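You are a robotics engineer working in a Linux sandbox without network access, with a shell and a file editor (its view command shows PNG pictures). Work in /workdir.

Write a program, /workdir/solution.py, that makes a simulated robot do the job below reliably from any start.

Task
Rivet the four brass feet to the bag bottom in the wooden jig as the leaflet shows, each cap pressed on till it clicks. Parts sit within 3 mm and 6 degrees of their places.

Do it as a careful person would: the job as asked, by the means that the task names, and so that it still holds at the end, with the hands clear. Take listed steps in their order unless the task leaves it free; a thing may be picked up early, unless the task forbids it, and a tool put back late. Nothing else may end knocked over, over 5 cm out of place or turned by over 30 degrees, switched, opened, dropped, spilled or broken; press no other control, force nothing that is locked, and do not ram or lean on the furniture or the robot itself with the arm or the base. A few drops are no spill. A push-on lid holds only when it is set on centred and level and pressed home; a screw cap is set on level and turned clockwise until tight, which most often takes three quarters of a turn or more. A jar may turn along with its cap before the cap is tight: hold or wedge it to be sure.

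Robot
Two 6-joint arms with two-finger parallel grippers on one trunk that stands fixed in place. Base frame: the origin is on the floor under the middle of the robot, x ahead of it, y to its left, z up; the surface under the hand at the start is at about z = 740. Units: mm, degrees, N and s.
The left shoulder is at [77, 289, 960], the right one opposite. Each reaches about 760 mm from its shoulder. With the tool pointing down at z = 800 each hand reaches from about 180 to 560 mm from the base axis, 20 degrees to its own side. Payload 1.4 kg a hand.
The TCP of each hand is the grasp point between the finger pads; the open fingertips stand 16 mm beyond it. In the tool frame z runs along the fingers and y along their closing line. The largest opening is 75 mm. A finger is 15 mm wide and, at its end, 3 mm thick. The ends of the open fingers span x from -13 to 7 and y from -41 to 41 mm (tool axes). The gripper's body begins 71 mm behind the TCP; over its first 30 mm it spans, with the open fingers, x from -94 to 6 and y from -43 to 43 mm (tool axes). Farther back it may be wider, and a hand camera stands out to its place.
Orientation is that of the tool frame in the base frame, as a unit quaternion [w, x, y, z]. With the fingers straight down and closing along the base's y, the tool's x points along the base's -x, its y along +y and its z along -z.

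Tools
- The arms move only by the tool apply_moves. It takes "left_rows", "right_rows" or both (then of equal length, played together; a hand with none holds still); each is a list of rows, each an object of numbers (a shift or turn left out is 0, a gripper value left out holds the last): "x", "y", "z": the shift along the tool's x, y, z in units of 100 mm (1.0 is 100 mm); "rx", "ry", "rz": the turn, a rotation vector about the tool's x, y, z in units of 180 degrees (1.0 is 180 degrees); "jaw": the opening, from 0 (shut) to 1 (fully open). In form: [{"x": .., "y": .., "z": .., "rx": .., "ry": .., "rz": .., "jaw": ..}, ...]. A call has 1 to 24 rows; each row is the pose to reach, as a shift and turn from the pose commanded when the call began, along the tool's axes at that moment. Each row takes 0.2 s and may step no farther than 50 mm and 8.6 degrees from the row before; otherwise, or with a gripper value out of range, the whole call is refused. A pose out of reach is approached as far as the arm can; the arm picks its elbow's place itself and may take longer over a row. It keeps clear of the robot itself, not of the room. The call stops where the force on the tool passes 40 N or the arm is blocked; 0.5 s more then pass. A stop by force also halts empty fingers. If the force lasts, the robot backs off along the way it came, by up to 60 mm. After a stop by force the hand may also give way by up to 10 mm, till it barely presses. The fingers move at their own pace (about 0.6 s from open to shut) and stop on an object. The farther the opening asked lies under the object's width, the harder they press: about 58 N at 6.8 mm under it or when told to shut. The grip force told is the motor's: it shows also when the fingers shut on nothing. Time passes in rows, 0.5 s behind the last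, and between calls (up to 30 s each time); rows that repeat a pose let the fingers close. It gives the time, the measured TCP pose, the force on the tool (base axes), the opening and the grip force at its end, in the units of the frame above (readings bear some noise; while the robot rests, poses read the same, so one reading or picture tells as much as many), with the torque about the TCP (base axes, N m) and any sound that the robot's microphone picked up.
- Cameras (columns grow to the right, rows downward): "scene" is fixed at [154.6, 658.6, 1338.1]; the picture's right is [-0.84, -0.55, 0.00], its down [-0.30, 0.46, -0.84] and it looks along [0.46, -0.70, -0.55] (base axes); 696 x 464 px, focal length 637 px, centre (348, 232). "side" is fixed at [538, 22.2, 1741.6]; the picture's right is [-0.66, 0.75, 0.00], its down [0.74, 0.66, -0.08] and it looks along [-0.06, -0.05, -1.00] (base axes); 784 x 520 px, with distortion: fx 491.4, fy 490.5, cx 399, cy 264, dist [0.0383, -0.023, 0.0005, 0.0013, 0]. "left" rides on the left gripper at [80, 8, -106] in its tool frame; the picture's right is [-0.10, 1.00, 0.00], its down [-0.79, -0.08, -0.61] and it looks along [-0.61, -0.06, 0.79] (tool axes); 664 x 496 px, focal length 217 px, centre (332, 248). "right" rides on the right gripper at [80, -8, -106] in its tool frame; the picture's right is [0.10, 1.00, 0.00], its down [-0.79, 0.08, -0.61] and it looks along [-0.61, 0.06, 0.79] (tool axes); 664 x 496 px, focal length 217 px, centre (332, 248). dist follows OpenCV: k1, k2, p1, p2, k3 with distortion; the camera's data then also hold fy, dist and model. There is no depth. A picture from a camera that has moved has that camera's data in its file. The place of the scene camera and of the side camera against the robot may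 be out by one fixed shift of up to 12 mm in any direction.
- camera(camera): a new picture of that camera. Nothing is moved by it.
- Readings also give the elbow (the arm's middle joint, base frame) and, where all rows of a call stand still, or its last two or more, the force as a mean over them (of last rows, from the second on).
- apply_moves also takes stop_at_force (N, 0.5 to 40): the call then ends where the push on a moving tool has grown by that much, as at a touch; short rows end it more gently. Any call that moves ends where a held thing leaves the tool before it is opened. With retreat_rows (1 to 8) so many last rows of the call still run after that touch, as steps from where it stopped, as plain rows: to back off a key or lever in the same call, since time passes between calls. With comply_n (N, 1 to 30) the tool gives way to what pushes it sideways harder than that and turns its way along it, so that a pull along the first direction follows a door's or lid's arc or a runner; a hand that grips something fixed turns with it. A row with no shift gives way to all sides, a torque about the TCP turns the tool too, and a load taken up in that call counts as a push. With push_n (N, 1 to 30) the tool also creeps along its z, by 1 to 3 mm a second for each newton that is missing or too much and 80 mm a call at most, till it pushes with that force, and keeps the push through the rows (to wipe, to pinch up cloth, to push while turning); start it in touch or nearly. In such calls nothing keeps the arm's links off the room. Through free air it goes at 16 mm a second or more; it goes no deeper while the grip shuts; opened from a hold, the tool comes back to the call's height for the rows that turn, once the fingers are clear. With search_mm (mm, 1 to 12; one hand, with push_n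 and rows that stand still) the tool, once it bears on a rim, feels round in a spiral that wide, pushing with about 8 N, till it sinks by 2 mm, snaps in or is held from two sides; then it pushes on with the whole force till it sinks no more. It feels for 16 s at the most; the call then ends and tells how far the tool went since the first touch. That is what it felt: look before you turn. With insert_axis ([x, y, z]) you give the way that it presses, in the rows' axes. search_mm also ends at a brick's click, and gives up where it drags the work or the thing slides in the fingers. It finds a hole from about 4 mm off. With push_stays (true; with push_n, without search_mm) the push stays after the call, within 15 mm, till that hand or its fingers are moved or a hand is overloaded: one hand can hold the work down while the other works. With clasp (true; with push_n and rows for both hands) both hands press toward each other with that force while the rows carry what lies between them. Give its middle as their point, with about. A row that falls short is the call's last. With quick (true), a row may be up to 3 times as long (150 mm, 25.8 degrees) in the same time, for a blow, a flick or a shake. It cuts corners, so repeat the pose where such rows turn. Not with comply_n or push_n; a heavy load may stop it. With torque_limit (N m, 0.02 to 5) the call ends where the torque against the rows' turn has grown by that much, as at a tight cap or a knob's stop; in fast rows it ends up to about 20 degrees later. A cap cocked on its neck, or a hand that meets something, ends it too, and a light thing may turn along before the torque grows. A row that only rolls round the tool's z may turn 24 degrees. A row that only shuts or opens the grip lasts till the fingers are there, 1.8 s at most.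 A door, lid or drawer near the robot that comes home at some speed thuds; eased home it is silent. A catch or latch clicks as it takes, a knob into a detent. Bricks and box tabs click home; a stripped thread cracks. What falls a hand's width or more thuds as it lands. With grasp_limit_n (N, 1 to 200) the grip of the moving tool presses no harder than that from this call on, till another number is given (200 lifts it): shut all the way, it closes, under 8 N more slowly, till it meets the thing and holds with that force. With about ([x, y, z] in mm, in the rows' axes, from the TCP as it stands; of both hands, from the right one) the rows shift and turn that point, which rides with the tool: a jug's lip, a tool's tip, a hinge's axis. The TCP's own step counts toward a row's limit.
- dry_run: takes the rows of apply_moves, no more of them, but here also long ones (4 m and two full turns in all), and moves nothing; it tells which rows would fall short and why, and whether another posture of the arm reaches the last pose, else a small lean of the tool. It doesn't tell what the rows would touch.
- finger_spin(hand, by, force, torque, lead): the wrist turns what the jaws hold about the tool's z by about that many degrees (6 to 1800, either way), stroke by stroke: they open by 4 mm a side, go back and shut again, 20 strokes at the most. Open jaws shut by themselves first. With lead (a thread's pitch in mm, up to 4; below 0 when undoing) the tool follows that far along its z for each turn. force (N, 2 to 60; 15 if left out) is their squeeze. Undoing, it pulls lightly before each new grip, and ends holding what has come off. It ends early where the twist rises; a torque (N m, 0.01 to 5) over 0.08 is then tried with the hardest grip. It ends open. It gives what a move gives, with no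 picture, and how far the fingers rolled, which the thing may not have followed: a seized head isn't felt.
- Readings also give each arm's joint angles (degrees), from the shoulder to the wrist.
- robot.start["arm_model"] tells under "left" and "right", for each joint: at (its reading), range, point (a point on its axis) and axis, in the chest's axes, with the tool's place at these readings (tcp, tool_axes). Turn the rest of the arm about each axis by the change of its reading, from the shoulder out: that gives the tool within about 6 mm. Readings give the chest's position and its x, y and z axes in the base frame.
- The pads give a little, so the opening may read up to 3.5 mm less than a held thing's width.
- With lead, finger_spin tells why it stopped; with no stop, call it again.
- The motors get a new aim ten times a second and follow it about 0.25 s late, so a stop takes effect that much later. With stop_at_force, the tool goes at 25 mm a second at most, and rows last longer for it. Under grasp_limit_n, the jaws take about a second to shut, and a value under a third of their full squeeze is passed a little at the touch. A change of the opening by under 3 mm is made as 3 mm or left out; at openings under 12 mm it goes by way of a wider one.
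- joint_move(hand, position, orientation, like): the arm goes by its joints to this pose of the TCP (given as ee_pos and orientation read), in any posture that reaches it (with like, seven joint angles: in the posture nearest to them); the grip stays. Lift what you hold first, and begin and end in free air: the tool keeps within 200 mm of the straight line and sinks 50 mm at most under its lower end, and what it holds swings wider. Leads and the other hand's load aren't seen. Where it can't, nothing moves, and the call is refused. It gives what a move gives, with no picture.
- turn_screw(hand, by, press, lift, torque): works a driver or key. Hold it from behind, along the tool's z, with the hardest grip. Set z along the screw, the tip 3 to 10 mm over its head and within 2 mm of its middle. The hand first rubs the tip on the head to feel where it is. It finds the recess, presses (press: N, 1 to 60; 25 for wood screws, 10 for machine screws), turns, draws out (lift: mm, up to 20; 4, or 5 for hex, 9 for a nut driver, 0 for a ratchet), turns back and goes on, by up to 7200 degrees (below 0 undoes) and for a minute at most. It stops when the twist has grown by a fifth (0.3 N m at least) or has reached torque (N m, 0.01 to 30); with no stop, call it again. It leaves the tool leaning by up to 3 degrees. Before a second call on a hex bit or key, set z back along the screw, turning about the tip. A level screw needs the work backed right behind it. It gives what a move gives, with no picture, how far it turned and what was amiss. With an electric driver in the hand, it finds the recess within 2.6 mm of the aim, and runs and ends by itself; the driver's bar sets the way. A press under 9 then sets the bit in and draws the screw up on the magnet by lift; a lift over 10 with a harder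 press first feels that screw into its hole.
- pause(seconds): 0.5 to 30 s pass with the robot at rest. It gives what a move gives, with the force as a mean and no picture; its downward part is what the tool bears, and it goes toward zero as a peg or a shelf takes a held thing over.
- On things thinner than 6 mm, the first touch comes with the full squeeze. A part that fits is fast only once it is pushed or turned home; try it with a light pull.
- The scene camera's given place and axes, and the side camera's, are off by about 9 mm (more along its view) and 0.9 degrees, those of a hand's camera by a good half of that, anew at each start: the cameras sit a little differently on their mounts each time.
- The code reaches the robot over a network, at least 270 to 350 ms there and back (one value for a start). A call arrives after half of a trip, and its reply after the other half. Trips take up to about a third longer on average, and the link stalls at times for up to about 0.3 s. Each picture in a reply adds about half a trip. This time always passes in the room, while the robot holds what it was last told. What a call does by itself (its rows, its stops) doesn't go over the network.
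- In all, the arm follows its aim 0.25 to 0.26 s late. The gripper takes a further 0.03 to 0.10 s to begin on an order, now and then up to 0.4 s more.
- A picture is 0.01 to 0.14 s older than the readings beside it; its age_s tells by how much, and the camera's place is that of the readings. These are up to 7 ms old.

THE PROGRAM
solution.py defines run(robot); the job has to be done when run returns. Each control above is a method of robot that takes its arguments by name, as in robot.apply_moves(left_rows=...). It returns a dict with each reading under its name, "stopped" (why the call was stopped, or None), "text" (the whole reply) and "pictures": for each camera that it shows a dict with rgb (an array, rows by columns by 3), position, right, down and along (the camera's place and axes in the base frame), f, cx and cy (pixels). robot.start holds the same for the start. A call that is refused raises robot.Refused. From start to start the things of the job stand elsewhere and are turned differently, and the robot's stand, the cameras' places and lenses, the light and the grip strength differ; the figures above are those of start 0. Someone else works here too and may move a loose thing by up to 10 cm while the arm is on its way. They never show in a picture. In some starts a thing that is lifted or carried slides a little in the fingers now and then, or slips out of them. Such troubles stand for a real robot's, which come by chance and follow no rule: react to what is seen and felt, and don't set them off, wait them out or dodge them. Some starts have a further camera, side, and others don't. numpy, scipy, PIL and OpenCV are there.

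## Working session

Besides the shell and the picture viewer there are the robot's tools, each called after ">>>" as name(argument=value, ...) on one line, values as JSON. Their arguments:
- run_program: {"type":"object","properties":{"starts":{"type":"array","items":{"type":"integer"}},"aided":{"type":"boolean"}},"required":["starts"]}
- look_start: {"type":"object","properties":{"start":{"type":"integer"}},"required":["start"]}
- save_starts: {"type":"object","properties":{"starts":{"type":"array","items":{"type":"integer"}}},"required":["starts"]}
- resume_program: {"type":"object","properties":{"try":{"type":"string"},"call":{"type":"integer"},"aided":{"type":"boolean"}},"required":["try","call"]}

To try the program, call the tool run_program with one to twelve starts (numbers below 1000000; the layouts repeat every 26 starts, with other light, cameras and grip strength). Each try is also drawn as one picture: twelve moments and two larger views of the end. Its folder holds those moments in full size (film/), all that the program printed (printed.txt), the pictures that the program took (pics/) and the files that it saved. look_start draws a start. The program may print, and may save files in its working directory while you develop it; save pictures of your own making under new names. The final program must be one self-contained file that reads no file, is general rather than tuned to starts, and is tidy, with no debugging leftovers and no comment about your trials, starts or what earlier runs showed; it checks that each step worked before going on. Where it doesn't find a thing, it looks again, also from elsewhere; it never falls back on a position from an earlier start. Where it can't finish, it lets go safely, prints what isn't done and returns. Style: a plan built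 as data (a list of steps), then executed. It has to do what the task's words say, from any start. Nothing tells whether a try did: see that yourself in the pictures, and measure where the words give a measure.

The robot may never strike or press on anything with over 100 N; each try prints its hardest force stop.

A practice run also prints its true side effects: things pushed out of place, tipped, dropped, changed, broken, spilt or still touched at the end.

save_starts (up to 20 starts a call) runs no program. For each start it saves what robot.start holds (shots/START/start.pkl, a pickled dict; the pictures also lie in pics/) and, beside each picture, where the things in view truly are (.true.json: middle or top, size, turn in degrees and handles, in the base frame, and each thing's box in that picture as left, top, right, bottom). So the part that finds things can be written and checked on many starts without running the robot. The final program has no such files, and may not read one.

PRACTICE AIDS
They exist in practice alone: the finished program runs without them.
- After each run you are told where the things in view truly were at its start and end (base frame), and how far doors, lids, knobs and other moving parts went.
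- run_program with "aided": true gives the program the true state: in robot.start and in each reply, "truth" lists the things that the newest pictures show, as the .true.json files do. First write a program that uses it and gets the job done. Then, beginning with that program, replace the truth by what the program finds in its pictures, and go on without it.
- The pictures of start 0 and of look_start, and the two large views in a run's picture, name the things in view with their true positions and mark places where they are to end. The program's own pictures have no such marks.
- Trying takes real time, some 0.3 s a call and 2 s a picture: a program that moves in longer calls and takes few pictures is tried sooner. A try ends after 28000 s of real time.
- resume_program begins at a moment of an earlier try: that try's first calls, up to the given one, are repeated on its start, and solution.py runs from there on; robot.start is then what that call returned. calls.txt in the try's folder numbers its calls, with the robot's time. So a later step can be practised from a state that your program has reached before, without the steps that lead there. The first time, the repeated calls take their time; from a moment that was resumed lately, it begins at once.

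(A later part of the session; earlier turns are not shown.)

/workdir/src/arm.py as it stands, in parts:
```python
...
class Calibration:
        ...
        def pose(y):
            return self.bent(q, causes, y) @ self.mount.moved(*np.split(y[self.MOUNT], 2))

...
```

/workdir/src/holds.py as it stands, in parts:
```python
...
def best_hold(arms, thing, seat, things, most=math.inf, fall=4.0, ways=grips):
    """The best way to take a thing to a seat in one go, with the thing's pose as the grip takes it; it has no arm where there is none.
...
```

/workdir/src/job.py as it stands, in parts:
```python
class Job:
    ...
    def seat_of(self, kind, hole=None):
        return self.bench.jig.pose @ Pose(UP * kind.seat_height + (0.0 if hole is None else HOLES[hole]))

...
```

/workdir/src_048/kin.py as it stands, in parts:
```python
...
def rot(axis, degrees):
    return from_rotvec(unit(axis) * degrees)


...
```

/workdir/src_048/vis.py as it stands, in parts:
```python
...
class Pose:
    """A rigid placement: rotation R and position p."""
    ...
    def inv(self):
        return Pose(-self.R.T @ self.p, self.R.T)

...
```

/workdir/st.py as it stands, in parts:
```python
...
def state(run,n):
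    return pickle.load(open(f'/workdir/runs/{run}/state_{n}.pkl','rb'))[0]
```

>>> run_program(starts=[156,157,160,163,164,165,167,169,170,175,176,177], aided=false)

```text
start 156: the program ran to its end; ended at 658 s after 346 calls; force stops 0; side effects: none; picture: runs/049_start156/film.png
truly, at the start (base frame, mm): red bottom panel middle [615.0, 68.0, 755.0], turned -97.0 degrees; bottom stiffener middle [701.0, 57.0, 756.0], turned -97.0 degrees; brass bag foot middle [396.0, 170.0, 754.0], turned -100.0 degrees; brass bag foot middle [680.0, 262.0, 754.0], turned 159.0 degrees; brass bag foot middle [433.0, -18.0, 754.0], turned 15.0 degrees; brass bag foot middle [519.0, 200.0, 754.0], turned 34.0 degrees; rivet cap middle [339.0, -3.0, 746.0], turned -67.0 degrees; rivet cap middle [567.0, -191.0, 746.0], turned -108.0 degrees; rivet cap middle [503.0, -270.0, 746.0], turned -178.0 degrees; rivet cap middle [439.0, 118.0, 746.0], turned -165.0 degrees; cord lock spring middle [510.0, 443.0, 755.0], turned -90.0 degrees; black cord lock plunger middle [510.0, 387.0, 763.0], turned -90.0 degrees; cord lock spring middle [570.0, 443.0, 755.0], turned -90.0 degrees; teal cord lock plunger middle [570.0, 387.0, 763.0], turned -90.0 degrees; spring block middle [570.0, 415.0, 746.0], turned -90.0 degrees; cord lock spring middle [630.0, 443.0, 755.0], turned -90.0 degrees
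truly, at the end (base frame, mm): red bottom panel middle [510.0, 30.0, 765.0], turned -90.0 degrees; bottom stiffener middle [511.0, 30.0, 769.0], turned -90.0 degrees; brass bag foot middle [526.0, 105.0, 764.0], turned -111.0 degrees; brass bag foot middle [495.0, 106.0, 764.0], turned 132.0 degrees; brass bag foot middle [526.0, -45.0, 764.0], turned 4.0 degrees; brass bag foot middle [494.0, -46.0, 764.0], turned 7.0 degrees; rivet cap middle [526.0, -44.0, 778.0], turned -94.0 degrees; rivet cap middle [495.0, 106.0, 778.0], turned -74.0 degrees; rivet cap middle [494.0, -45.0, 778.0], turned -159.0 degrees; rivet cap middle [526.0, 105.0, 778.0], turned -162.0 degrees; black cord lock plunger middle [510.0, 387.0, 763.0], turned -90.0 degrees; teal cord lock plunger middle [570.0, 387.0, 763.0], turned -90.0 degrees; cord lock spring middle [510.0, 443.0, 755.0], turned -90.0 degrees; panel rest middle [659.0, 64.0, 747.0], turned -97.0 degrees; spring block middle [570.0, 415.0, 746.0], turned -90.0 degrees; cord lock spring middle [570.0, 443.0, 755.0], turned -90.0 degrees
All four feet are riveted.
calls 346 cpu 81

start 157: the program ran to its end; ended at 602 s after 327 calls; force stops 0; side effects: none; picture: runs/049_start157/film.png
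truly, at the start (base frame, mm): red bottom panel middle [556.0, 90.0, 755.0], turned -93.0 degrees; bottom stiffener middle [643.0, 85.0, 756.0], turned -93.0 degrees; brass bag foot middle [423.0, 233.0, 754.0], turned 148.0 degrees; brass bag foot middle [566.0, 265.0, 754.0], turned -127.0 degrees; brass bag foot middle [363.0, 104.0, 754.0], turned 34.0 degrees; brass bag foot middle [716.0, 328.0, 754.0], turned 86.0 degrees; rivet cap middle [529.0, -39.0, 746.0], turned 157.0 degrees; rivet cap middle [499.0, -91.0, 746.0], turned 73.0 degrees; rivet cap middle [543.0, -184.0, 746.0], turned -57.0 degrees; rivet cap middle [358.0, -218.0, 746.0], turned -31.0 degrees; panel rest middle [601.0, 87.0, 747.0], turned -93.0 degrees; black cord lock plunger middle [460.0, 437.0, 763.0], turned -90.0 degrees; teal cord lock plunger middle [520.0, 437.0, 763.0], turned -90.0 degrees
truly, at the end (base frame, mm): red bottom panel middle [460.0, 80.0, 765.0], turned -90.0 degrees; bottom stiffener middle [459.0, 81.0, 769.0], turned -90.0 degrees; brass bag foot middle [476.0, 156.0, 764.0], turned 147.0 degrees; brass bag foot middle [444.0, 5.0, 764.0], turned -160.0 degrees; brass bag foot middle [476.0, 5.0, 764.0], turned 16.0 degrees; brass bag foot middle [444.0, 155.0, 764.0], turned 68.0 degrees; rivet cap middle [444.0, 155.0, 777.0], turned 169.0 degrees; rivet cap middle [476.0, 156.0, 778.0], turned 101.0 degrees; rivet cap middle [444.0, 5.0, 778.0], turned -44.0 degrees; rivet cap middle [476.0, 4.0, 778.0], turned -18.0 degrees; panel rest middle [602.0, 89.0, 747.0], turned -93.0 degrees; black cord lock plunger middle [460.0, 437.0, 763.0], turned -90.0 degrees; teal cord lock plunger middle [520.0, 437.0, 763.0], turned -90.0 degrees; spring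 block middle [520.0, 465.0, 746.0], turned -90.0 degrees; red cord lock plunger middle [580.0, 437.0, 763.0], turned -90.0 degrees; cord lock spring middle [520.0, 493.0, 755.0], turned -90.0 degrees
All four feet are riveted.
calls 327 cpu 62

start 160: the program ran to its end; ended at 635 s after 349 calls; force stops 0; side effects: none; picture: runs/049_start160/film.png
truly, at the start (base frame, mm): red bottom panel middle [554.0, 69.0, 755.0], turned -89.0 degrees; bottom stiffener middle [641.0, 70.0, 756.0], turned -89.0 degrees; brass bag foot middle [473.0, 234.0, 754.0], turned 170.0 degrees; brass bag foot middle [516.0, 353.0, 754.0], turned 114.0 degrees; brass bag foot middle [459.0, 282.0, 754.0], turned 96.0 degrees; brass bag foot middle [578.0, 252.0, 754.0], turned 105.0 degrees; rivet cap middle [605.0, -72.0, 746.0], turned -73.0 degrees; rivet cap middle [377.0, 42.0, 746.0], turned -159.0 degrees; rivet cap middle [378.0, -46.0, 746.0], turned -171.0 degrees; rivet cap middle [574.0, -119.0, 746.0], turned 102.0 degrees; cord lock spring middle [460.0, 493.0, 755.0], turned -90.0 degrees; black cord lock plunger middle [460.0, 437.0, 763.0], turned -90.0 degrees; cord lock spring middle [520.0, 493.0, 755.0], turned -90.0 degrees; teal cord lock plunger middle [520.0, 437.0, 763.0], turned -90.0 degrees; spring block middle [520.0, 465.0, 746.0], turned -90.0 degrees; cord lock spring middle [580.0, 493.0, 755.0], turned -90.0 degrees
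truly, at the end (base frame, mm): red bottom panel middle [461.0, 81.0, 765.0], turned -90.0 degrees; bottom stiffener middle [460.0, 81.0, 769.0], turned -90.0 degrees; brass bag foot middle [476.0, 155.0, 764.0], turned 170.0 degrees; brass bag foot middle [445.0, 5.0, 764.0], turned 80.0 degrees; brass bag foot middle [476.0, 5.0, 764.0], turned 65.0 degrees; brass bag foot middle [445.0, 156.0, 764.0], turned 88.0 degrees; rivet cap middle [445.0, 156.0, 777.0], turned -59.0 degrees; rivet cap middle [476.0, 5.0, 778.0], turned -146.0 degrees; rivet cap middle [476.0, 155.0, 777.0], turned -142.0 degrees; rivet cap middle [445.0, 5.0, 778.0], turned 130.0 degrees; black cord lock plunger middle [460.0, 437.0, 763.0], turned -90.0 degrees; panel rest middle [599.0, 71.0, 747.0], turned -89.0 degrees; teal cord lock plunger middle [520.0, 437.0, 763.0], turned -90.0 degrees; cord lock spring middle [460.0, 493.0, 755.0], turned -90.0 degrees; spring block middle [520.0, 465.0, 746.0], turned -90.0 degrees; red cord lock plunger middle [580.0, 437.0, 763.0], turned -90.0 degrees
All four feet are riveted.
calls 349 cpu 61

start 163: the program ran to its end; ended at 726 s after 383 calls; force stops 0; side effects: none; picture: runs/049_start163/film.png
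truly, at the start (base frame, mm): red bottom panel middle [545.0, -16.0, 755.0], turned -91.0 degrees; bottom stiffener middle [632.0, -17.0, 756.0], turned -91.0 degrees; brass bag foot middle [500.0, 265.0, 754.0], turned 12.0 degrees; brass bag foot middle [311.0, 65.0, 754.0], turned -176.0 degrees; brass bag foot middle [367.0, -29.0, 754.0], turned 152.0 degrees; brass bag foot middle [572.0, 145.0, 754.0], turned -158.0 degrees; rivet cap middle [540.0, -191.0, 746.0], turned 66.0 degrees; rivet cap middle [667.0, -240.0, 746.0], turned -32.0 degrees; rivet cap middle [396.0, -224.0, 746.0], turned -10.0 degrees; rivet cap middle [306.0, -25.0, 746.0], turned -21.0 degrees; black cord lock plunger middle [460.0, 337.0, 763.0], turned -90.0 degrees; teal cord lock plunger middle [520.0, 337.0, 763.0], turned -90.0 degrees; cord lock spring middle [460.0, 393.0, 755.0], turned -90.0 degrees; spring block middle [520.0, 365.0, 746.0], turned -90.0 degrees; red cord lock plunger middle [580.0, 337.0, 763.0], turned -90.0 degrees; cord lock spring middle [520.0, 393.0, 755.0], turned -90.0 degrees
truly, at the end (base frame, mm): red bottom panel middle [459.0, -19.0, 765.0], turned -90.0 degrees; bottom stiffener middle [459.0, -20.0, 769.0], turned -89.0 degrees; brass bag foot middle [444.0, -95.0, 764.0], turned -44.0 degrees; brass bag foot middle [476.0, 55.0, 764.0], turned -163.0 degrees; brass bag foot middle [476.0, -95.0, 764.0], turned 150.0 degrees; brass bag foot middle [444.0, 56.0, 764.0], turned -173.0 degrees; rivet cap middle [444.0, -95.0, 777.0], turned 77.0 degrees; rivet cap middle [444.0, 56.0, 777.0], turned 10.0 degrees; rivet cap middle [476.0, -95.0, 777.0], turned 2.0 degrees; rivet cap middle [476.0, 55.0, 777.0], turned 8.0 degrees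; black cord lock plunger middle [460.0, 337.0, 763.0], turned -90.0 degrees; cord lock spring middle [460.0, 393.0, 755.0], turned -90.0 degrees; teal cord lock plunger middle [520.0, 337.0, 763.0], turned -90.0 degrees; spring block middle [520.0, 365.0, 746.0], turned -90.0 degrees; cord lock spring middle [520.0, 393.0, 755.0], turned -90.0 degrees; red cord lock plunger middle [580.0, 337.0, 763.0], turned -90.0 degrees
stand foot 3 in its pocket: the foot is not where it was
lay the stiffener on the panel: the stiffener is not between the fingers
All four feet are riveted.
calls 383 cpu 89

start 164: the program ran to its end; ended at 712 s after 389 calls; force stops 0; side effects: none; picture: runs/049_start164/film.png
truly, at the start (base frame, mm): red bottom panel middle [548.0, -38.0, 755.0], turned -92.0 degrees; bottom stiffener middle [635.0, -40.0, 756.0], turned -92.0 degrees; brass bag foot middle [279.0, 20.0, 754.0], turned 12.0 degrees; brass bag foot middle [326.0, 57.0, 754.0], turned 164.0 degrees; brass bag foot middle [399.0, 80.0, 754.0], turned -31.0 degrees; brass bag foot middle [416.0, 215.0, 754.0], turned -121.0 degrees; rivet cap middle [307.0, -78.0, 746.0], turned -90.0 degrees; rivet cap middle [402.0, -297.0, 746.0], turned 85.0 degrees; rivet cap middle [343.0, -261.0, 746.0], turned 24.0 degrees; rivet cap middle [490.0, -216.0, 746.0], turned 24.0 degrees; black cord lock plunger middle [460.0, 287.0, 763.0], turned -90.0 degrees; teal cord lock plunger middle [520.0, 287.0, 763.0], turned -90.0 degrees; cord lock spring middle [460.0, 343.0, 755.0], turned -90.0 degrees; spring block middle [520.0, 315.0, 746.0], turned -90.0 degrees; panel rest middle [593.0, -39.0, 747.0], turned -92.0 degrees; red cord lock plunger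 middle [580.0, 287.0, 763.0], turned -90.0 degrees
truly, at the end (base frame, mm): red bottom panel middle [460.0, -69.0, 765.0], turned -90.0 degrees; bottom stiffener middle [459.0, -69.0, 769.0], turned -90.0 degrees; brass bag foot middle [476.0, -145.0, 764.0], turned -21.0 degrees; brass bag foot middle [475.0, 5.0, 764.0], turned 146.0 degrees; brass bag foot middle [443.0, -145.0, 764.0], turned -64.0 degrees; brass bag foot middle [443.0, 5.0, 764.0], turned -138.0 degrees; rivet cap middle [444.0, -144.0, 778.0], turned -123.0 degrees; rivet cap middle [475.0, 5.0, 777.0], turned 112.0 degrees; rivet cap middle [476.0, -145.0, 778.0], turned 36.0 degrees; rivet cap middle [444.0, 5.0, 778.0], turned 51.0 degrees; black cord lock plunger middle [460.0, 287.0, 763.0], turned -90.0 degrees; cord lock spring middle [460.0, 343.0, 755.0], turned -90.0 degrees; teal cord lock plunger middle [520.0, 287.0, 763.0], turned -90.0 degrees; spring block middle [520.0, 315.0, 746.0], turned -90.0 degrees; cord lock spring middle [520.0, 343.0, 755.0], turned -90.0 degrees; red cord lock plunger middle [580.0, 287.0, 763.0], turned -90.0 degrees
All four feet are riveted.
calls 389 cpu 69

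start 165: the program ran to its end; ended at 346 s after 177 calls; force stops 0; side effects: none; picture: runs/049_start165/film.png
truly, at the start (base frame, mm): red bottom panel middle [559.0, 197.0, 755.0], turned -90.0 degrees; bottom stiffener middle [646.0, 197.0, 756.0], turned -90.0 degrees; brass bag foot middle [328.0, 119.0, 754.0], turned 102.0 degrees; brass bag foot middle [391.0, 345.0, 754.0], turned -28.0 degrees; brass bag foot middle [455.0, 233.0, 754.0], turned 103.0 degrees; brass bag foot middle [373.0, 163.0, 754.0], turned 18.0 degrees; rivet cap middle [506.0, -228.0, 746.0], turned -96.0 degrees; rivet cap middle [402.0, 33.0, 746.0], turned -77.0 degrees; rivet cap middle [655.0, -44.0, 746.0], turned 158.0 degrees; rivet cap middle [361.0, 51.0, 746.0], turned -139.0 degrees; panel rest middle [604.0, 197.0, 747.0], turned -90.0 degrees; black cord lock plunger middle [460.0, 437.0, 763.0], turned -90.0 degrees; teal cord lock plunger middle [520.0, 437.0, 763.0], turned -90.0 degrees; cord lock spring middle [460.0, 493.0, 755.0], turned -90.0 degrees
truly, at the end (base frame, mm): red bottom panel middle [504.0, 129.0, 756.0], turned -88.0 degrees; bottom stiffener middle [646.0, 197.0, 756.0], turned -90.0 degrees; brass bag foot middle [476.0, 6.0, 764.0], turned 105.0 degrees; brass bag foot middle [470.0, 155.0, 765.0], turned -67.0 degrees; brass bag foot middle [444.0, 155.0, 764.0], turned 105.0 degrees; brass bag foot middle [444.0, 5.0, 764.0], turned 4.0 degrees; rivet cap middle [506.0, -228.0, 746.0], turned -96.0 degrees; rivet cap middle [402.0, 33.0, 746.0], turned -77.0 degrees; rivet cap middle [655.0, -44.0, 746.0], turned 158.0 degrees; rivet cap middle [361.0, 51.0, 746.0], turned -139.0 degrees; black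 cord lock plunger middle [460.0, 437.0, 763.0], turned -90.0 degrees; panel rest middle [604.0, 197.0, 747.0], turned -90.0 degrees; teal cord lock plunger middle [520.0, 437.0, 763.0], turned -90.0 degrees; spring block middle [520.0, 465.0, 746.0], turned -90.0 degrees; red cord lock plunger middle [580.0, 437.0, 763.0], turned -90.0 degrees; cord lock spring middle [520.0, 493.0, 755.0], turned -90.0 degrees
lay the red panel on the feet: the red panel is not between the fingers
lay the red panel on the feet: neither hand can take the red panel
lay the red panel on the feet: neither hand can take the red panel
lay the red panel on the feet: neither hand can take the red panel
lay the red panel on the feet: neither hand can take the red panel
lay the red panel on the feet: neither hand can take the red panel
lay the red panel on the feet: neither hand can take the red panel
lay the red panel on the feet: neither hand can take the red panel
Not done: lay the red panel on the feet; lay the stiffener on the panel; put the panel rest back; press cap 1 on till it clicks; press cap 2 on till it clicks; press cap 3 on till it clicks; press cap 4 on till it clicks; see that the bottom lies flat in the jig
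calls 177 cpu 66

start 167: the program ran to its end; ended at 552 s after 315 calls; force stops 0; side effects: none; picture: runs/049_start167/film.png
truly, at the start (base frame, mm): red bottom panel middle [555.0, 39.0, 755.0], turned -87.0 degrees; bottom stiffener middle [642.0, 44.0, 756.0], turned -87.0 degrees; brass bag foot middle [502.0, 248.0, 754.0], turned 172.0 degrees; brass bag foot middle [485.0, 175.0, 754.0], turned -180.0 degrees; brass bag foot middle [372.0, 71.0, 754.0], turned 91.0 degrees; brass bag foot middle [649.0, 228.0, 754.0], turned -90.0 degrees; rivet cap middle [629.0, -209.0, 746.0], turned 106.0 degrees; rivet cap middle [484.0, -105.0, 746.0], turned -101.0 degrees; rivet cap middle [497.0, -181.0, 746.0], turned 119.0 degrees; rivet cap middle [382.0, 15.0, 746.0], turned 31.0 degrees; black cord lock plunger middle [460.0, 387.0, 763.0], turned -90.0 degrees; teal cord lock plunger middle [520.0, 387.0, 763.0], turned -90.0 degrees; cord lock spring middle [460.0, 443.0, 755.0], turned -90.0 degrees; spring block middle [520.0, 415.0, 746.0], turned -90.0 degrees; panel rest middle [600.0, 41.0, 747.0], turned -87.0 degrees; red cord lock plunger middle [580.0, 387.0, 763.0], turned -90.0 degrees
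truly, at the end (base frame, mm): red bottom panel middle [460.0, 30.0, 765.0], turned -90.0 degrees; bottom stiffener middle [459.0, 30.0, 769.0], turned -90.0 degrees; brass bag foot middle [477.0, 105.0, 764.0], turned 165.0 degrees; brass bag foot middle [476.0, -46.0, 764.0], turned 75.0 degrees; brass bag foot middle [444.0, 105.0, 764.0], turned -120.0 degrees; rivet cap middle [444.0, 105.0, 777.0], turned 136.0 degrees; rivet cap middle [444.0, -46.0, 778.0], turned -146.0 degrees; rivet cap middle [477.0, 105.0, 778.0], turned 149.0 degrees; rivet cap middle [476.0, -46.0, 778.0], turned 16.0 degrees; black cord lock plunger middle [460.0, 387.0, 763.0], turned -90.0 degrees; panel rest middle [600.0, 44.0, 747.0], turned -87.0 degrees; teal cord lock plunger middle [520.0, 387.0, 763.0], turned -90.0 degrees; spring block middle [520.0, 415.0, 746.0], turned -90.0 degrees; red cord lock plunger middle [580.0, 387.0, 763.0], turned -90.0 degrees
All four feet are riveted.
calls 315 cpu 55

start 169: the program ran to its end; ended at 650 s after 336 calls; force stops 0; side effects: none; picture: runs/049_start169/film.png
truly, at the start (base frame, mm): red bottom panel middle [553.0, -132.0, 755.0], turned -92.0 degrees; bottom stiffener middle [639.0, -135.0, 756.0], turned -92.0 degrees; brass bag foot middle [380.0, -52.0, 754.0], turned 69.0 degrees; brass bag foot middle [491.0, 99.0, 754.0], turned -55.0 degrees; brass bag foot middle [500.0, 179.0, 754.0], turned 21.0 degrees; brass bag foot middle [431.0, 72.0, 754.0], turned -128.0 degrees; rivet cap middle [268.0, -41.0, 746.0], turned -16.0 degrees; rivet cap middle [365.0, -190.0, 746.0], turned 51.0 degrees; rivet cap middle [622.0, -260.0, 746.0], turned 162.0 degrees; rivet cap middle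 [313.0, -121.0, 746.0], turned -116.0 degrees; panel rest middle [597.0, -133.0, 747.0], turned -92.0 degrees; black cord lock plunger middle [460.0, 287.0, 763.0], turned -90.0 degrees; teal cord lock plunger middle [520.0, 287.0, 763.0], turned -90.0 degrees; cord lock spring middle [460.0, 343.0, 755.0], turned -90.0 degrees; spring block middle [520.0, 315.0, 746.0], turned -90.0 degrees; red cord lock plunger middle [580.0, 287.0, 763.0], turned -90.0 degrees
truly, at the end (base frame, mm): red bottom panel middle [461.0, -69.0, 765.0], turned -91.0 degrees; bottom stiffener middle [460.0, -71.0, 769.0], turned -91.0 degrees; brass bag foot middle [475.0, -145.0, 764.0], turned 39.0 degrees; brass bag foot middle [443.0, -145.0, 764.0], turned -70.0 degrees; brass bag foot middle [444.0, 5.0, 764.0], turned 9.0 degrees; brass bag foot middle [476.0, 5.0, 764.0], turned -128.0 degrees; rivet cap middle [444.0, -145.0, 778.0], turned -46.0 degrees; rivet cap middle [477.0, 5.0, 778.0], turned 73.0 degrees; rivet cap middle [445.0, 5.0, 778.0], turned -152.0 degrees; rivet cap middle [475.0, -145.0, 777.0], turned -130.0 degrees; black cord lock plunger middle [460.0, 287.0, 763.0], turned -90.0 degrees; cord lock spring middle [460.0, 343.0, 755.0], turned -90.0 degrees; teal cord lock plunger middle [520.0, 287.0, 763.0], turned -90.0 degrees; spring block middle [520.0, 315.0, 746.0], turned -90.0 degrees; cord lock spring middle [520.0, 343.0, 755.0], turned -90.0 degrees; red cord lock plunger middle [580.0, 287.0, 763.0], turned -90.0 degrees
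press cap 2 on till it clicks: the cap is not where it was
All four feet are riveted.
calls 336 cpu 92

start 170: the program ran to its end; ended at 821 s after 432 calls; force stops 0; side effects: none; picture: runs/049_start170/film.png
truly, at the start (base frame, mm): red bottom panel middle [618.0, -3.0, 755.0], turned -93.0 degrees; bottom stiffener middle [705.0, -7.0, 756.0], turned -93.0 degrees; brass bag foot middle [422.0, 46.0, 754.0], turned 69.0 degrees; brass bag foot middle [338.0, 19.0, 754.0], turned 164.0 degrees; brass bag foot middle [434.0, -9.0, 754.0], turned 118.0 degrees; brass bag foot middle [394.0, 169.0, 754.0], turned 134.0 degrees; rivet cap middle [556.0, -155.0, 746.0], turned -70.0 degrees; rivet cap middle [742.0, -208.0, 746.0], turned -155.0 degrees; rivet cap middle [527.0, -211.0, 746.0], turned 168.0 degrees; rivet cap middle [422.0, -319.0, 746.0], turned -33.0 degrees; black cord lock plunger middle [510.0, 337.0, 763.0], turned -90.0 degrees
truly, at the end (base frame, mm): red bottom panel middle [511.0, -19.0, 765.0], turned -90.0 degrees; bottom stiffener middle [510.0, -19.0, 769.0], turned -90.0 degrees; brass bag foot middle [494.0, 55.0, 764.0], turned 73.0 degrees; brass bag foot middle [526.0, -95.0, 764.0], turned 135.0 degrees; brass bag foot middle [495.0, -94.0, 764.0], turned 105.0 degrees; brass bag foot middle [527.0, 56.0, 764.0], turned 122.0 degrees; rivet cap middle [494.0, -94.0, 778.0], turned -69.0 degrees; rivet cap middle [494.0, 55.0, 778.0], turned -122.0 degrees; rivet cap middle [527.0, 56.0, 777.0], turned -160.0 degrees; rivet cap middle [526.0, -94.0, 778.0], turned 1.0 degrees; black cord lock plunger middle [510.0, 337.0, 763.0], turned -90.0 degrees; cord lock spring middle [510.0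, 393.0, 755.0], turned -90.0 degrees; teal cord lock plunger middle [570.0, 337.0, 763.0], turned -90.0 degrees; spring block middle [570.0, 365.0, 746.0], turned -90.0 degrees; cord lock spring middle [570.0, 393.0, 755.0], turned -90.0 degrees; red cord lock plunger middle [630.0, 337.0, 763.0], turned -90.0 degrees
press cap 2 on till it clicks: the cap did not click
All four feet are riveted.
calls 432 cpu 95

start 175: the program ran to its end; ended at 802 s after 400 calls; force stops 0; side effects: none; picture: runs/049_start175/film.png
truly, at the start (base frame, mm): red bottom panel middle [555.0, -34.0, 755.0], turned -92.0 degrees; bottom stiffener middle [642.0, -37.0, 756.0], turned -92.0 degrees; brass bag foot middle [542.0, 111.0, 754.0], turned -106.0 degrees; brass bag foot middle [301.0, 141.0, 754.0], turned 146.0 degrees; brass bag foot middle [628.0, 220.0, 754.0], turned -6.0 degrees; brass bag foot middle [582.0, 173.0, 754.0], turned 117.0 degrees; rivet cap middle [569.0, -207.0, 746.0], turned -2.0 degrees; rivet cap middle [581.0, -271.0, 746.0], turned -42.0 degrees; rivet cap middle [369.0, -44.0, 746.0], turned 103.0 degrees; rivet cap middle [519.0, -335.0, 746.0], turned 133.0 degrees; black cord lock plunger middle [460.0, 337.0, 763.0], turned -90.0 degrees; teal cord lock plunger middle [520.0, 337.0, 763.0], turned -90.0 degrees; cord lock spring middle [460.0, 393.0, 755.0], turned -90.0 degrees; spring block middle [520.0, 365.0, 746.0], turned -90.0 degrees; cord lock spring middle [520.0, 393.0, 755.0], turned -90.0 degrees; red cord lock plunger middle [580.0, 337.0, 763.0], turned -90.0 degrees
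truly, at the end (base frame, mm): red bottom panel middle [460.0, -20.0, 765.0], turned -90.0 degrees; bottom stiffener middle [460.0, -20.0, 769.0], turned -90.0 degrees; brass bag foot middle [476.0, 55.0, 764.0], turned -117.0 degrees; brass bag foot middle [476.0, -95.0, 764.0], turned 134.0 degrees; brass bag foot middle [444.0, 55.0, 764.0], turned -33.0 degrees; brass bag foot middle [444.0, -95.0, 764.0], turned 92.0 degrees; rivet cap middle [444.0, -95.0, 778.0], turned 17.0 degrees; rivet cap middle [444.0, 55.0, 778.0], turned 7.0 degrees; rivet cap middle [475.0, -95.0, 778.0], turned 92.0 degrees; rivet cap middle [476.0, 55.0, 777.0], turned -177.0 degrees; black cord lock plunger middle [460.0, 337.0, 763.0], turned -90.0 degrees; teal cord lock plunger middle [520.0, 337.0, 763.0], turned -90.0 degrees; spring block middle [520.0, 365.0, 746.0], turned -90.0 degrees; red cord lock plunger middle [580.0, 337.0, 763.0], turned -90.0 degrees; panel rest middle [599.0, -32.0, 747.0], turned -92.0 degrees; cord lock spring middle [580.0, 393.0, 755.0], turned -90.0 degrees
stand foot 1 in its pocket: the foot is not between the fingers
stand foot 1 in its pocket: the foot is not between the fingers
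stand foot 3 in its pocket: the foot can't be brought to its place as it is held
All four feet are riveted.
calls 400 cpu 115

start 176: the program ran to its end; ended at 583 s after 326 calls; force stops 0; side effects: none; picture: runs/049_start176/film.png
truly, at the start (base frame, mm): red bottom panel middle [557.0, -116.0, 755.0], turned -90.0 degrees; bottom stiffener middle [644.0, -116.0, 756.0], turned -90.0 degrees; brass bag foot middle [505.0, 39.0, 754.0], turned 29.0 degrees; brass bag foot middle [358.0, -171.0, 754.0], turned -86.0 degrees; brass bag foot middle [386.0, 47.0, 754.0], turned 86.0 degrees; brass bag foot middle [375.0, -213.0, 754.0], turned 76.0 degrees; rivet cap middle [301.0, -264.0, 746.0], turned -109.0 degrees; rivet cap middle [370.0, -124.0, 746.0], turned 96.0 degrees; rivet cap middle [543.0, -286.0, 746.0], turned 139.0 degrees; rivet cap middle [537.0, -329.0, 746.0], turned -108.0 degrees; black cord lock plunger middle [460.0, 237.0, 763.0], turned -90.0 degrees; teal cord lock plunger middle [520.0, 237.0, 763.0], turned -90.0 degrees; cord lock spring middle [460.0, 293.0, 755.0], turned -90.0 degrees; spring block middle [520.0, 265.0, 746.0], turned -90.0 degrees; panel rest middle [602.0, -116.0, 747.0], turned -90.0 degrees; cord lock spring middle [520.0, 293.0, 755.0], turned -90.0 degrees
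truly, at the end (base frame, mm): red bottom panel middle [459.0, -119.0, 765.0], turned -90.0 degrees; bottom stiffener middle [459.0, -119.0, 769.0], turned -90.0 degrees; brass bag foot middle [443.0, -45.0, 764.0], turned 113.0 degrees; brass bag foot middle [476.0, -195.0, 764.0], turned -89.0 degrees; brass bag foot middle [475.0, -45.0, 764.0], turned 87.0 degrees; rivet cap middle [476.0, -194.0, 778.0], turned -97.0 degrees; rivet cap middle [476.0, -44.0, 778.0], turned 93.0 degrees; rivet cap middle [443.0, -45.0, 778.0], turned 166.0 degrees; rivet cap middle [444.0, -194.0, 777.0], turned -96.0 degrees; black cord lock plunger middle [460.0, 237.0, 763.0], turned -90.0 degrees; cord lock spring middle [460.0, 293.0, 755.0], turned -90.0 degrees; teal cord lock plunger middle [520.0, 237.0, 763.0], turned -90.0 degrees; spring block middle [520.0, 265.0, 746.0], turned -90.0 degrees; cord lock spring middle [520.0, 293.0, 755.0], turned -90.0 degrees; red cord lock plunger middle [580.0, 237.0, 763.0], turned -90.0 degrees; panel rest middle [599.0, -117.0, 747.0], turned -90.0 degrees
All four feet are riveted.
calls 326 cpu 60

start 177: the program ran to its end; ended at 573 s after 321 calls; force stops 0; side effects: none; picture: runs/049_start177/film.png
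truly, at the start (base frame, mm): red bottom panel middle [560.0, -70.0, 755.0], turned -90.0 degrees; bottom stiffener middle [647.0, -70.0, 756.0], turned -90.0 degrees; brass bag foot middle [521.0, 127.0, 754.0], turned -107.0 degrees; brass bag foot middle [635.0, 143.0, 754.0], turned 164.0 degrees; brass bag foot middle [487.0, -214.0, 754.0], turned 0.0 degrees; brass bag foot middle [506.0, 67.0, 754.0], turned -15.0 degrees; rivet cap middle [338.0, -313.0, 746.0], turned -13.0 degrees; rivet cap middle [443.0, -308.0, 746.0], turned -37.0 degrees; rivet cap middle [343.0, -72.0, 746.0], turned 37.0 degrees; rivet cap middle [603.0, -390.0, 746.0], turned -74.0 degrees; cord lock spring middle [460.0, 343.0, 755.0], turned -90.0 degrees; black cord lock plunger middle [460.0, 287.0, 763.0], turned -90.0 degrees; cord lock spring middle [520.0, 343.0, 755.0], turned -90.0 degrees; teal cord lock plunger middle [520.0, 287.0, 763.0], turned -90.0 degrees; spring block middle [520.0, 315.0, 746.0], turned -90.0 degrees; cord lock spring middle [580.0, 343.0, 755.0], turned -90.0 degrees
truly, at the end (base frame, mm): red bottom panel middle [461.0, -70.0, 765.0], turned -90.0 degrees; bottom stiffener middle [460.0, -70.0, 769.0], turned -90.0 degrees; brass bag foot middle [477.0, 5.0, 764.0], turned -108.0 degrees; brass bag foot middle [445.0, 5.0, 764.0], turned 127.0 degrees; brass bag foot middle [476.0, -145.0, 764.0], turned 11.0 degrees; brass bag foot middle [444.0, -145.0, 764.0], turned -30.0 degrees; rivet cap middle [476.0, -145.0, 778.0], turned 14.0 degrees; rivet cap middle [477.0, 5.0, 778.0], turned -10.0 degrees; rivet cap middle [444.0, -145.0, 778.0], turned 18.0 degrees; rivet cap middle [445.0, 5.0, 778.0], turned -33.0 degrees; black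 cord lock plunger middle [460.0, 287.0, 763.0], turned -90.0 degrees; cord lock spring middle [460.0, 343.0, 755.0], turned -90.0 degrees; teal cord lock plunger middle [520.0, 287.0, 763.0], turned -90.0 degrees; spring block middle [520.0, 315.0, 746.0], turned -90.0 degrees; cord lock spring middle [520.0, 343.0, 755.0], turned -90.0 degrees; red cord lock plunger middle [580.0, 287.0, 763.0], turned -90.0 degrees
All four feet are riveted.
calls 321 cpu 53
```

```bash
cd /workdir; grep -n "== lay the red" runs/049_start165/log.txt; sed -n '/== lay the red/,$p' runs/049_start165/log.txt | cut -c1-230 | head -110; ls runs/049_start165 | grep state
```

```text
233:== lay the red panel on the feet #127
== lay the red panel on the feet #127
 standing [([440.0, 149.0, 750.0], 0), ([472.0, 151.0, 750.0], 0), ([479.0, 1.0, 750.0], 0), ([447.0, -1.0, 750.0], 0)]
 standing [([440.0, 149.0, 750.0], 0), ([472.0, 151.0, 750.0], 0), ([479.0, 1.0, 750.0], 0), ([447.0, -1.0, 750.0], 0)]
 standing [([440.0, 149.0, 750.0], 0), ([472.0, 151.0, 750.0], 0), ([479.0, 1.0, 750.0], 0), ([447.0, -1.0, 750.0], 0)]
 standing [([440.0, 149.0, 750.0], 0), ([472.0, 151.0, 750.0], 0), ([479.0, 1.0, 750.0], 0), ([447.0, -1.0, 750.0], 0)]
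   cam [ 0.14  0.22 -0.28  0.04  0.    0.05] share 1.00 n234
 look #129 anchored
   cam [ 0.21  0.2  -0.19  0.07 -0.    0.01] share 1.00 n99
 look #131 anchored
   cam [-0.22 -0.05  0.15 -0.05  0.04 -0.05] share 0.97 n256
 look #133 anchored
   cam [ 0.09  0.01 -0.21  0.02  0.01  0.  ] share 0.98 n124
 look #135 anchored
 TAKE left red panel at [553. 197. 754.] cost 2.1 lean0 roll3 yaw-88 grip [ 1.   0.1 13. ] q [ 17.  66.  52.  59.  90. -71.]
    cam [ 0.26 -0.84  0.32 -0.11  0.06 -0.02] share 0.94 n132
  look #137 anchored
    fit red panel [553.  197.3 754. ] d[-0.14  0.46  0.   -0.    0.    0.08] share 0.80 n200
  glide #138 t252 F[-1. -1. -0.] w75.0 g0 to [551.6 196.2 781. ] err [-1.29 -0.66 -1.9   0.06  0.33 -0.2 ]
  look #139 
    fit red panel [552.9 197.3 754. ] d[-0.15  0.08  0.   -0.    0.   -0.02] share 0.72 n180
  glide #140 t254 F[ 3. -1.  0.] w75.0 g0 to [552.2 196.3 767. ] err [ 2.22 -1.64  1.54 -0.12 -0.73 -0.01]
  glide #141 t255 F[ 0. -0.  1.] w75.0 g0 to [552.2 196.3 767. ] err [ 0.17  0.19 -0.17  0.06  0.18 -0.02]
  CALL #142 t257 F[-3.  1. -1.] w63.3 g0 {'grasp_limit_n': 15.0} [] [555.1, 198.2, 766.5]
  CALL #143 t258 F[ 1. -0.  1.] w57.3 g13 {'grasp_limit_n': 15.0} [] [556.1, 197.8, 767.8]
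    cam [ 0.13  0.05 -0.01 -0.01  0.05  0.01] share 0.89 n117
  look #144 anchored
    fit red panel [552.5 197.  753.9] d[-0.49 -0.58  0.   -0.    0.    0.11] share 0.66 n149
 glide #145 t261 F[1. 0. 0.] w57.3 g13 to [552.2 196.2 791.5] err [-0.35  0.18 -1.44  0.07  0.16  0.01]
   cam [ 0.09  0.26 -0.09  0.01  0.04  0.01] share 0.91 n123
 look #146 anchored
   load at [551.5 196.9 775.9] tilt 0.5 grip [ 0.39  0.14 13.95]
 PUT red panel at [459.8  75.1 764.3]
  CALL #147 t264 F[-2.  2. -0.] w27.8 g0 {} ['stopped in row 7 (left hand): the held thing left the tool; the commanded pose is now the measured one'] [468.7, 88.6, 815.4]
  !! play Lost('the red panel is not between the fingers')
  !! put Lost('the red panel is not between the fingers')
 RECOVER #147 Lost('the red panel is not between the fingers')
  CALL #151 t270 F[-1.  1. -0.] w67.6 g0 {'position': [468.8, 91.2, 865.1]} [] [468.3, 91.2, 865.1]
  CALL #152 t271 F[0. 1. 0.] w75.0 g0 {'position': [273.5, -421.7, 929.2]} [] [273.7, -421.9, 929.6]
    cam [ 0.11 -0.16 -0.31  0.    0.   -0.02] share 0.98 n56
  look #154 anchored
    cam [-0.15 -0.17  0.32 -0.03  0.04 -0.02] share 0.99 n136
  look #156 anchored
    cam [-0.06  0.07 -0.03  0.03  0.01  0.03] share 1.00 n82
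  look #158 anchored
    cam [ 0.06  0.    0.08 -0.08 -0.06  0.03] share 0.96 n250
  look #160 anchored
 TRUTH []
 RECOVER #160 Trouble('neither hand can take the red panel')
  CALL #162 t320 F[ 1. -0.  0.] w67.6 g0 {'position': [435.2, 92.7, 881.7]} [] [435.2, 93.4, 881.1]
  CALL #163 t321 F[-1.  0. -0.] w75.0 g0 {'position': [273.7, -421.9, 929.6]} [] [273.6, -421.9, 929.5]
 TRUTH []
 RECOVER #163 Trouble('neither hand can take the red panel')
  CALL #164 t323 F[ 0. -1.  0.] w67.6 g0 {'position': [435.2, 93.4, 881.1]} [] [435.2, 93.3, 881.2]
  CALL #165 t324 F[ 0. -0. -0.] w75.0 g0 {'position': [273.6, -421.9, 929.5]} [] [273.6, -421.8, 929.5]
 TRUTH []
 RECOVER #165 Trouble('neither hand can take the red panel')
  CALL #166 t326 F[1. 1. 0.] w67.6 g0 {'position': [435.2, 93.3, 881.2]} [] [435.2, 93.3, 881.2]
  CALL #167 t327 F[-0.  0. -0.] w75.0 g0 {'position': [273.6, -421.8, 929.5]} [] [273.6, -421.8, 929.5]
 TRUTH []
 RECOVER #167 Trouble('neither hand can take the red panel')
  CALL #168 t329 F[ 0. -1. -1.] w67.6 g0 {'position': [435.2, 93.3, 881.2]} [] [435.2, 93.3, 881.2]
  CALL #169 t330 F[ 0.  1. -0.] w75.0 g0 {'position': [273.6, -421.8, 929.5]} [] [273.6, -421.8, 929.5]
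 TRUTH []
 RECOVER #169 Trouble('neither hand can take the red panel')
  CALL #170 t332 F[ 0. -0. -0.] w67.6 g0 {'position': [435.2, 93.3, 881.2]} [] [435.1, 93.3, 881.2]
  CALL #171 t333 F[ 0. -0. -1.] w75.0 g0 {'position': [273.6, -421.8, 929.5]} [] [273.6, -421.8, 929.5]
 TRUTH []
 RECOVER #171 Trouble('neither hand can take the red panel')
  CALL #172 t335 F[-0.  1.  0.] w67.6 g0 {'position': [435.1, 93.3, 881.2]} [] [435.1, 93.3, 881.2]
  CALL #173 t336 F[ 0.  0. -1.] w75.0 g0 {'position': [273.6, -421.8, 929.5]} [] [273.6, -421.8, 929.5]
 TRUTH []
 RECOVER #173 Trouble('neither hand can take the red panel')
  CALL #174 t338 F[ 0.  0. -0.] w67.6 g0 {'position': [435.1, 93.3, 881.2]} [] [435.1, 93.3, 881.2]
  CALL #175 t339 F[-0. -0. -0.] w75.0 g0 {'position': [273.6, -421.8, 929.5]} [] [273.6, -421.8, 929.5]
 TRUTH []
== take the hands clear #175
TRUTH []
state_0.pkl
state_105.pkl
state_127.pkl
state_160.pkl
state_163.pkl
state_165.pkl
state_167.pkl
state_169.pkl
state_171.pkl
state_173.pkl
state_175.pkl
state_3.pkl
state_36.pkl
state_60.pkl
state_83.pkl
```

View /workdir/runs/049_start165/film.png

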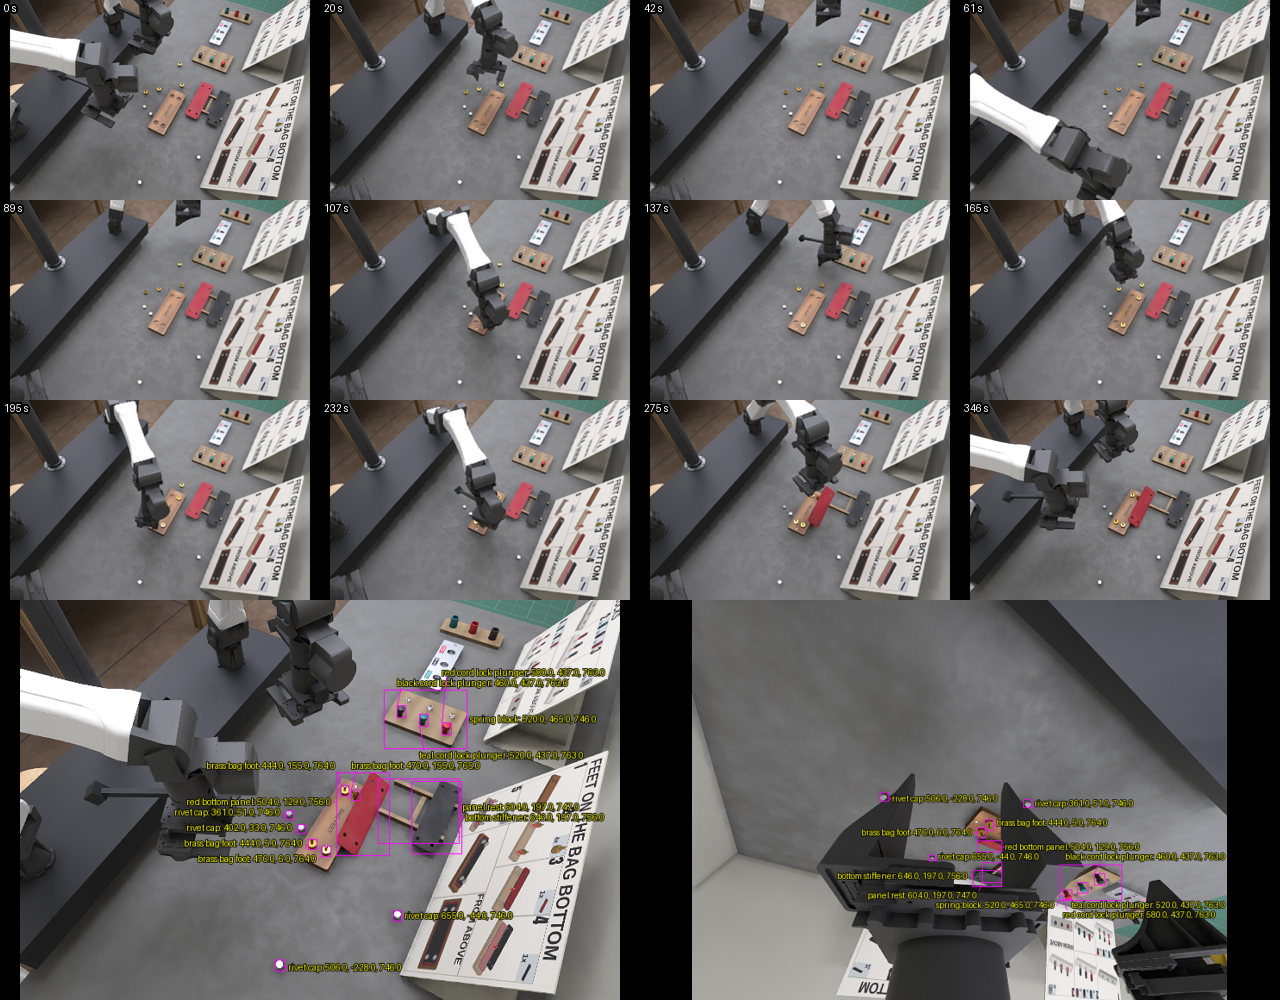

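```bash
cd /workdir; cat > t91.py <<'E'
from st import *
import time
np.set_printoptions(precision=2,suppress=True,linewidth=200)
job=state('049_start165',160); b=job.bench; p=b.panel
print('jig',b.jig.pose.p,b.jig.pose.yaw)
print('panel',p.pose.p,p.pose.yaw,p.tilt,p.pose.R); print('feet',[f.pose.p for f in b.feet]); print('rest',b.rest.pose.p)
print('low',p.pose(p.hull)[:,2].min(),'high',p.pose(p.hull)[:,2].max())
seat=job.seat_of(p)
for name,goal,kw in (('none',None,{}),('seat',seat,{}),('shelf',b.rest.shelf,dict(fall=12.0)),('faces none',None,dict(ways=face_grips))):
    t=time.time(); h=best_hold(job.arms,p,goal,b.things,**kw); print(name,h.cost,h.arm and h.arm.hand,time.time()-t)
far_edge=Pose((0.0,p.width/2,0.0))
for tilt in (25.,35.,45.):
    shelf=b.rest.shelf@far_edge@Pose(R=rot([1,0,0],-tilt))@far_edge.inv()
    h=best_hold(job.arms,p,shelf,b.things,ways=face_grips); print(tilt,h.cost,h.arm and h.arm.hand)
E
OMP_NUM_THREADS=1 python t91.py; python mo.py 049_start165 2 1 0 154 156 158 160 2>&1 | tail -2; cat src/gripper.py | head -60; sed -n 286,319p src/bench.py
```

```text
jig [459.78  75.09 756.  ] -87.39181024875774
panel [500.66 125.83 754.86] -85.00182160026776 30.831018534417236 [[ 0.09  0.86  0.51]
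 [-1.    0.07  0.05]
 [ 0.   -0.51  0.86]]
feet [array([440.38, 149.28, 750.2 ]), array([479.18,   0.89, 750.2 ]), array([447.21,  -0.56, 750.2 ])]
rest [598.46 198.23 754.  ]
low 740.1563900538528 high 772.1387779258106
none inf None 1.1062016487121582
seat inf None 1.4715051651000977
shelf inf None 1.057675838470459
faces none 1.894632980995452 left 0.4990255832672119
25.0 5.087755693173699 left
35.0 2.78610592958651 left
45.0 2.563976448978792 left
                                                         ~^^^
IndexError: list index out of range
FULL_OPENING = 75.0
FINGER_FRONT, FINGER_TIP = 6.2, 16.0
FINGER_Z = np.array([16.0, 13.5, 8.0, 0.0, -9.0, -16.0, -24.0, -32.0, -42.0, -62.0])
FINGER_THICK = np.array([2.8, 3.4, 4.6, 6.1, 7.7, 10.4, 13.7, 17.1, 21.3, 22.0])
FINGER_BACK = np.array([-5.0, -8.0, -13.6, -21.4, -29.2, -35.4, -42.4, -49.1, -58.5, -80.0])


def finger_profile(z, values):
    return np.interp(-np.asarray(z, float), -FINGER_Z, values)


def box_points(low, high, step):
    ticks = [np.linspace(a, b, 2 + int((b - a) / step)) for a, b in zip(low, high)]
    points = np.stack(np.meshgrid(*ticks), axis=-1).reshape(-1, 3)
    return points[np.any((points == low) | (points == high), axis=1)]


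def finger_points():
    """Points on a finger whose pad lies in the plane y = 0."""
    points = []
    for z in np.concatenate([np.arange(16.0, -20.0, -3.0), np.arange(-20.0, -63.0, -6.0)]):
        back, thick = finger_profile(z, FINGER_BACK), finger_profile(z, FINGER_THICK)
        for share in np.linspace(0.0, 1.0, int(min((FINGER_FRONT - back) / 3.0, 8.0)) + 1):
            x = FINGER_FRONT + share * (back - FINGER_FRONT)
            points += [(x, 0.0, z), (x, thick + share * (3.0 - thick) * 0.7, z)]
        points += [(FINGER_FRONT, y, z) for y in np.arange(4.0, thick - 2.0, 4.0)]
    return np.array(points)


FINGER = finger_points()
HEEL = box_points((-100.0, 0.0, -72.0), (FINGER_FRONT, 22.0, -62.0), 12.0)
PALM = box_points((-94.0, -43.0, -101.0), (6.0, 43.0, -71.0), 12.0)
RACK = box_points((-10.0, -38.0, -71.0), (6.0, 38.0, -54.0), 12.0)
MOTOR = np.vstack([ring(33.0, 16, (-44.0, 0.0, z))[0] for z in (-101.0, -130.0, -160.0, -200.0)])
CAMERA_BOOM = np.vstack([np.array([92.0, 0.0, -122.0]) + box_points((-1.0,) * 3, (1.0,) * 3, 1.0) @ rot([0, 1, 0], 38.0) * 13.0,
                         np.linspace((0.0, 0.0, -140.0), (80.0, 0.0, -120.0), 8)])


def gripper_solids(opening):
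    """The gripper as convex sets of points in the tool frame."""
    apart = np.array([0.0, opening / 2, 0.0])
    moving = (FINGER[FINGER[:, 2] >= -11.0], FINGER[FINGER[:, 2] <= -11.0], HEEL)
    return [(part + apart) * (1.0, side, 1.0) for part in moving for side in (1.0, -1.0)] + [RACK, PALM, MOTOR]


def gripper_points(opening):
    return np.vstack(gripper_solids(opening) + [CAMERA_BOOM])


def finger_edges(opening):
    """The fingers' outline as the hand's camera sees it."""
    def front(z):
        return np.column_stack([np.full(len(z), 6.0), opening / 2 + finger_profile(z, FINGER_THICK), z])

    def back(z):
        return np.column_stack([finger_profile(z, FINGER_BACK), opening / 2 + np.interp(-z, (-11, 0, 32), (0.23, 0.66, 2.42)), z])

    edges = Edges([(6.4, opening / 2 + y, FINGER_TIP) for y in (0.8, 1.0, 1.2)], (0, 1, 0), -UP, DARK)
    for line, z, inward in ((front, np.linspace(13, -41, 36), -1.0), (back, np.linspace(10, -31, 20), 1.0)):
        edges = edges + Edges(line(z), line(z - 0.3) - line(z + 0.3), (0.0, inward, 0.0), DARK)
            sunk = gap_between(fit[0](thing.hull), [self.jig, self.rest][:1 if thing is self.rest else 2]) < -4.0
            return 0.0 if sunk or wrong_colour(views, thing, fit[0], self.things) else (fit[1] - 0.4) * fit[2]

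        def level_fits(near, heights, reach, turn):
            return [find_flat(views, thing, flat_pose(*near.p[:2], z, near.yaw), self.things, reach, turn) for z in heights]

        fits = level_fits(thing.pose, [REST_Z] if thing is self.rest else [REST_Z, REST_Z + 18.0], 110.0, 36.0)
        if thing is not self.rest:
            heights = [TABLE_Z, REST_Z, *(self.jig.pose.p[2] + np.array([thing.seat_height, 16.0, PERCH.p[2]]))]
            for near in (max(fits, key=merit)[0], by_colour(views, thing)):
                fits.append(max(level_fits(near, heights, 27.0, 8.0), key=merit))
                if fits[-1][1] < 0.9:
                    fits.append(self.fit_aslant(views, thing, fits[-1][0]))
        pose, share, _ = best = max(fits, key=merit)
        if share > 0.55 and merit(best) > 30.0:
            thing.pose = pose
        return thing.pose is pose

    def fit_aslant(self, views, plate, near):
        """The best fit of a plate that leans on something near a level pose."""
        near = near.moved(UP * max(REST_Z - near.p[2], 0.0))
        slants = [near @ Pose(R=from_rotvec((roll, pitch, yaw))) for roll in range(-50, 51, 10) for pitch in range(-12, 13, 4) for yaw in (-3, 0, 3)]
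        starts = likeliest(views, plate, slants, cube(15.0, 3.0), 5, 2.0)[0]
        for reaches in ((6, 4, 3, 2, 2), (4, 3, 2, 2), (4, 3, 2, 2)):
            pose, share, count = max((fit_thing(views, plate, start, self.things, np.full(6, 5.0), reaches) for start in starts), key=lambda fit: fit[1])
            starts = [pose @ Pose(UP * rise, rot([1, 0, 0], roll)) for roll in (-8.0, -4.0, 0.0, 4.0, 8.0) for rise in (-3.0, 0.0, 3.0)]
        return pose, share - 0.03, count

    def in_work_area(self, point):
        """Whether a point is before the leaflets, clear of the other kit and on the jig's side of it."""
        middle = self.jig.pose.p[1]
        behind = [x > 0.0 and abs(y) < sheet.slabs[0].half[1] + 20.0 for sheet in self.leaflets for x, y, _ in [sheet.pose.inv()(point)]]
        beyond = [block.distance(point) < 10.0 or (point[1] - middle) / (block.pose.p[1] - middle) > 1.0 for block in self.blocks]
        return not any(behind + beyond)
```

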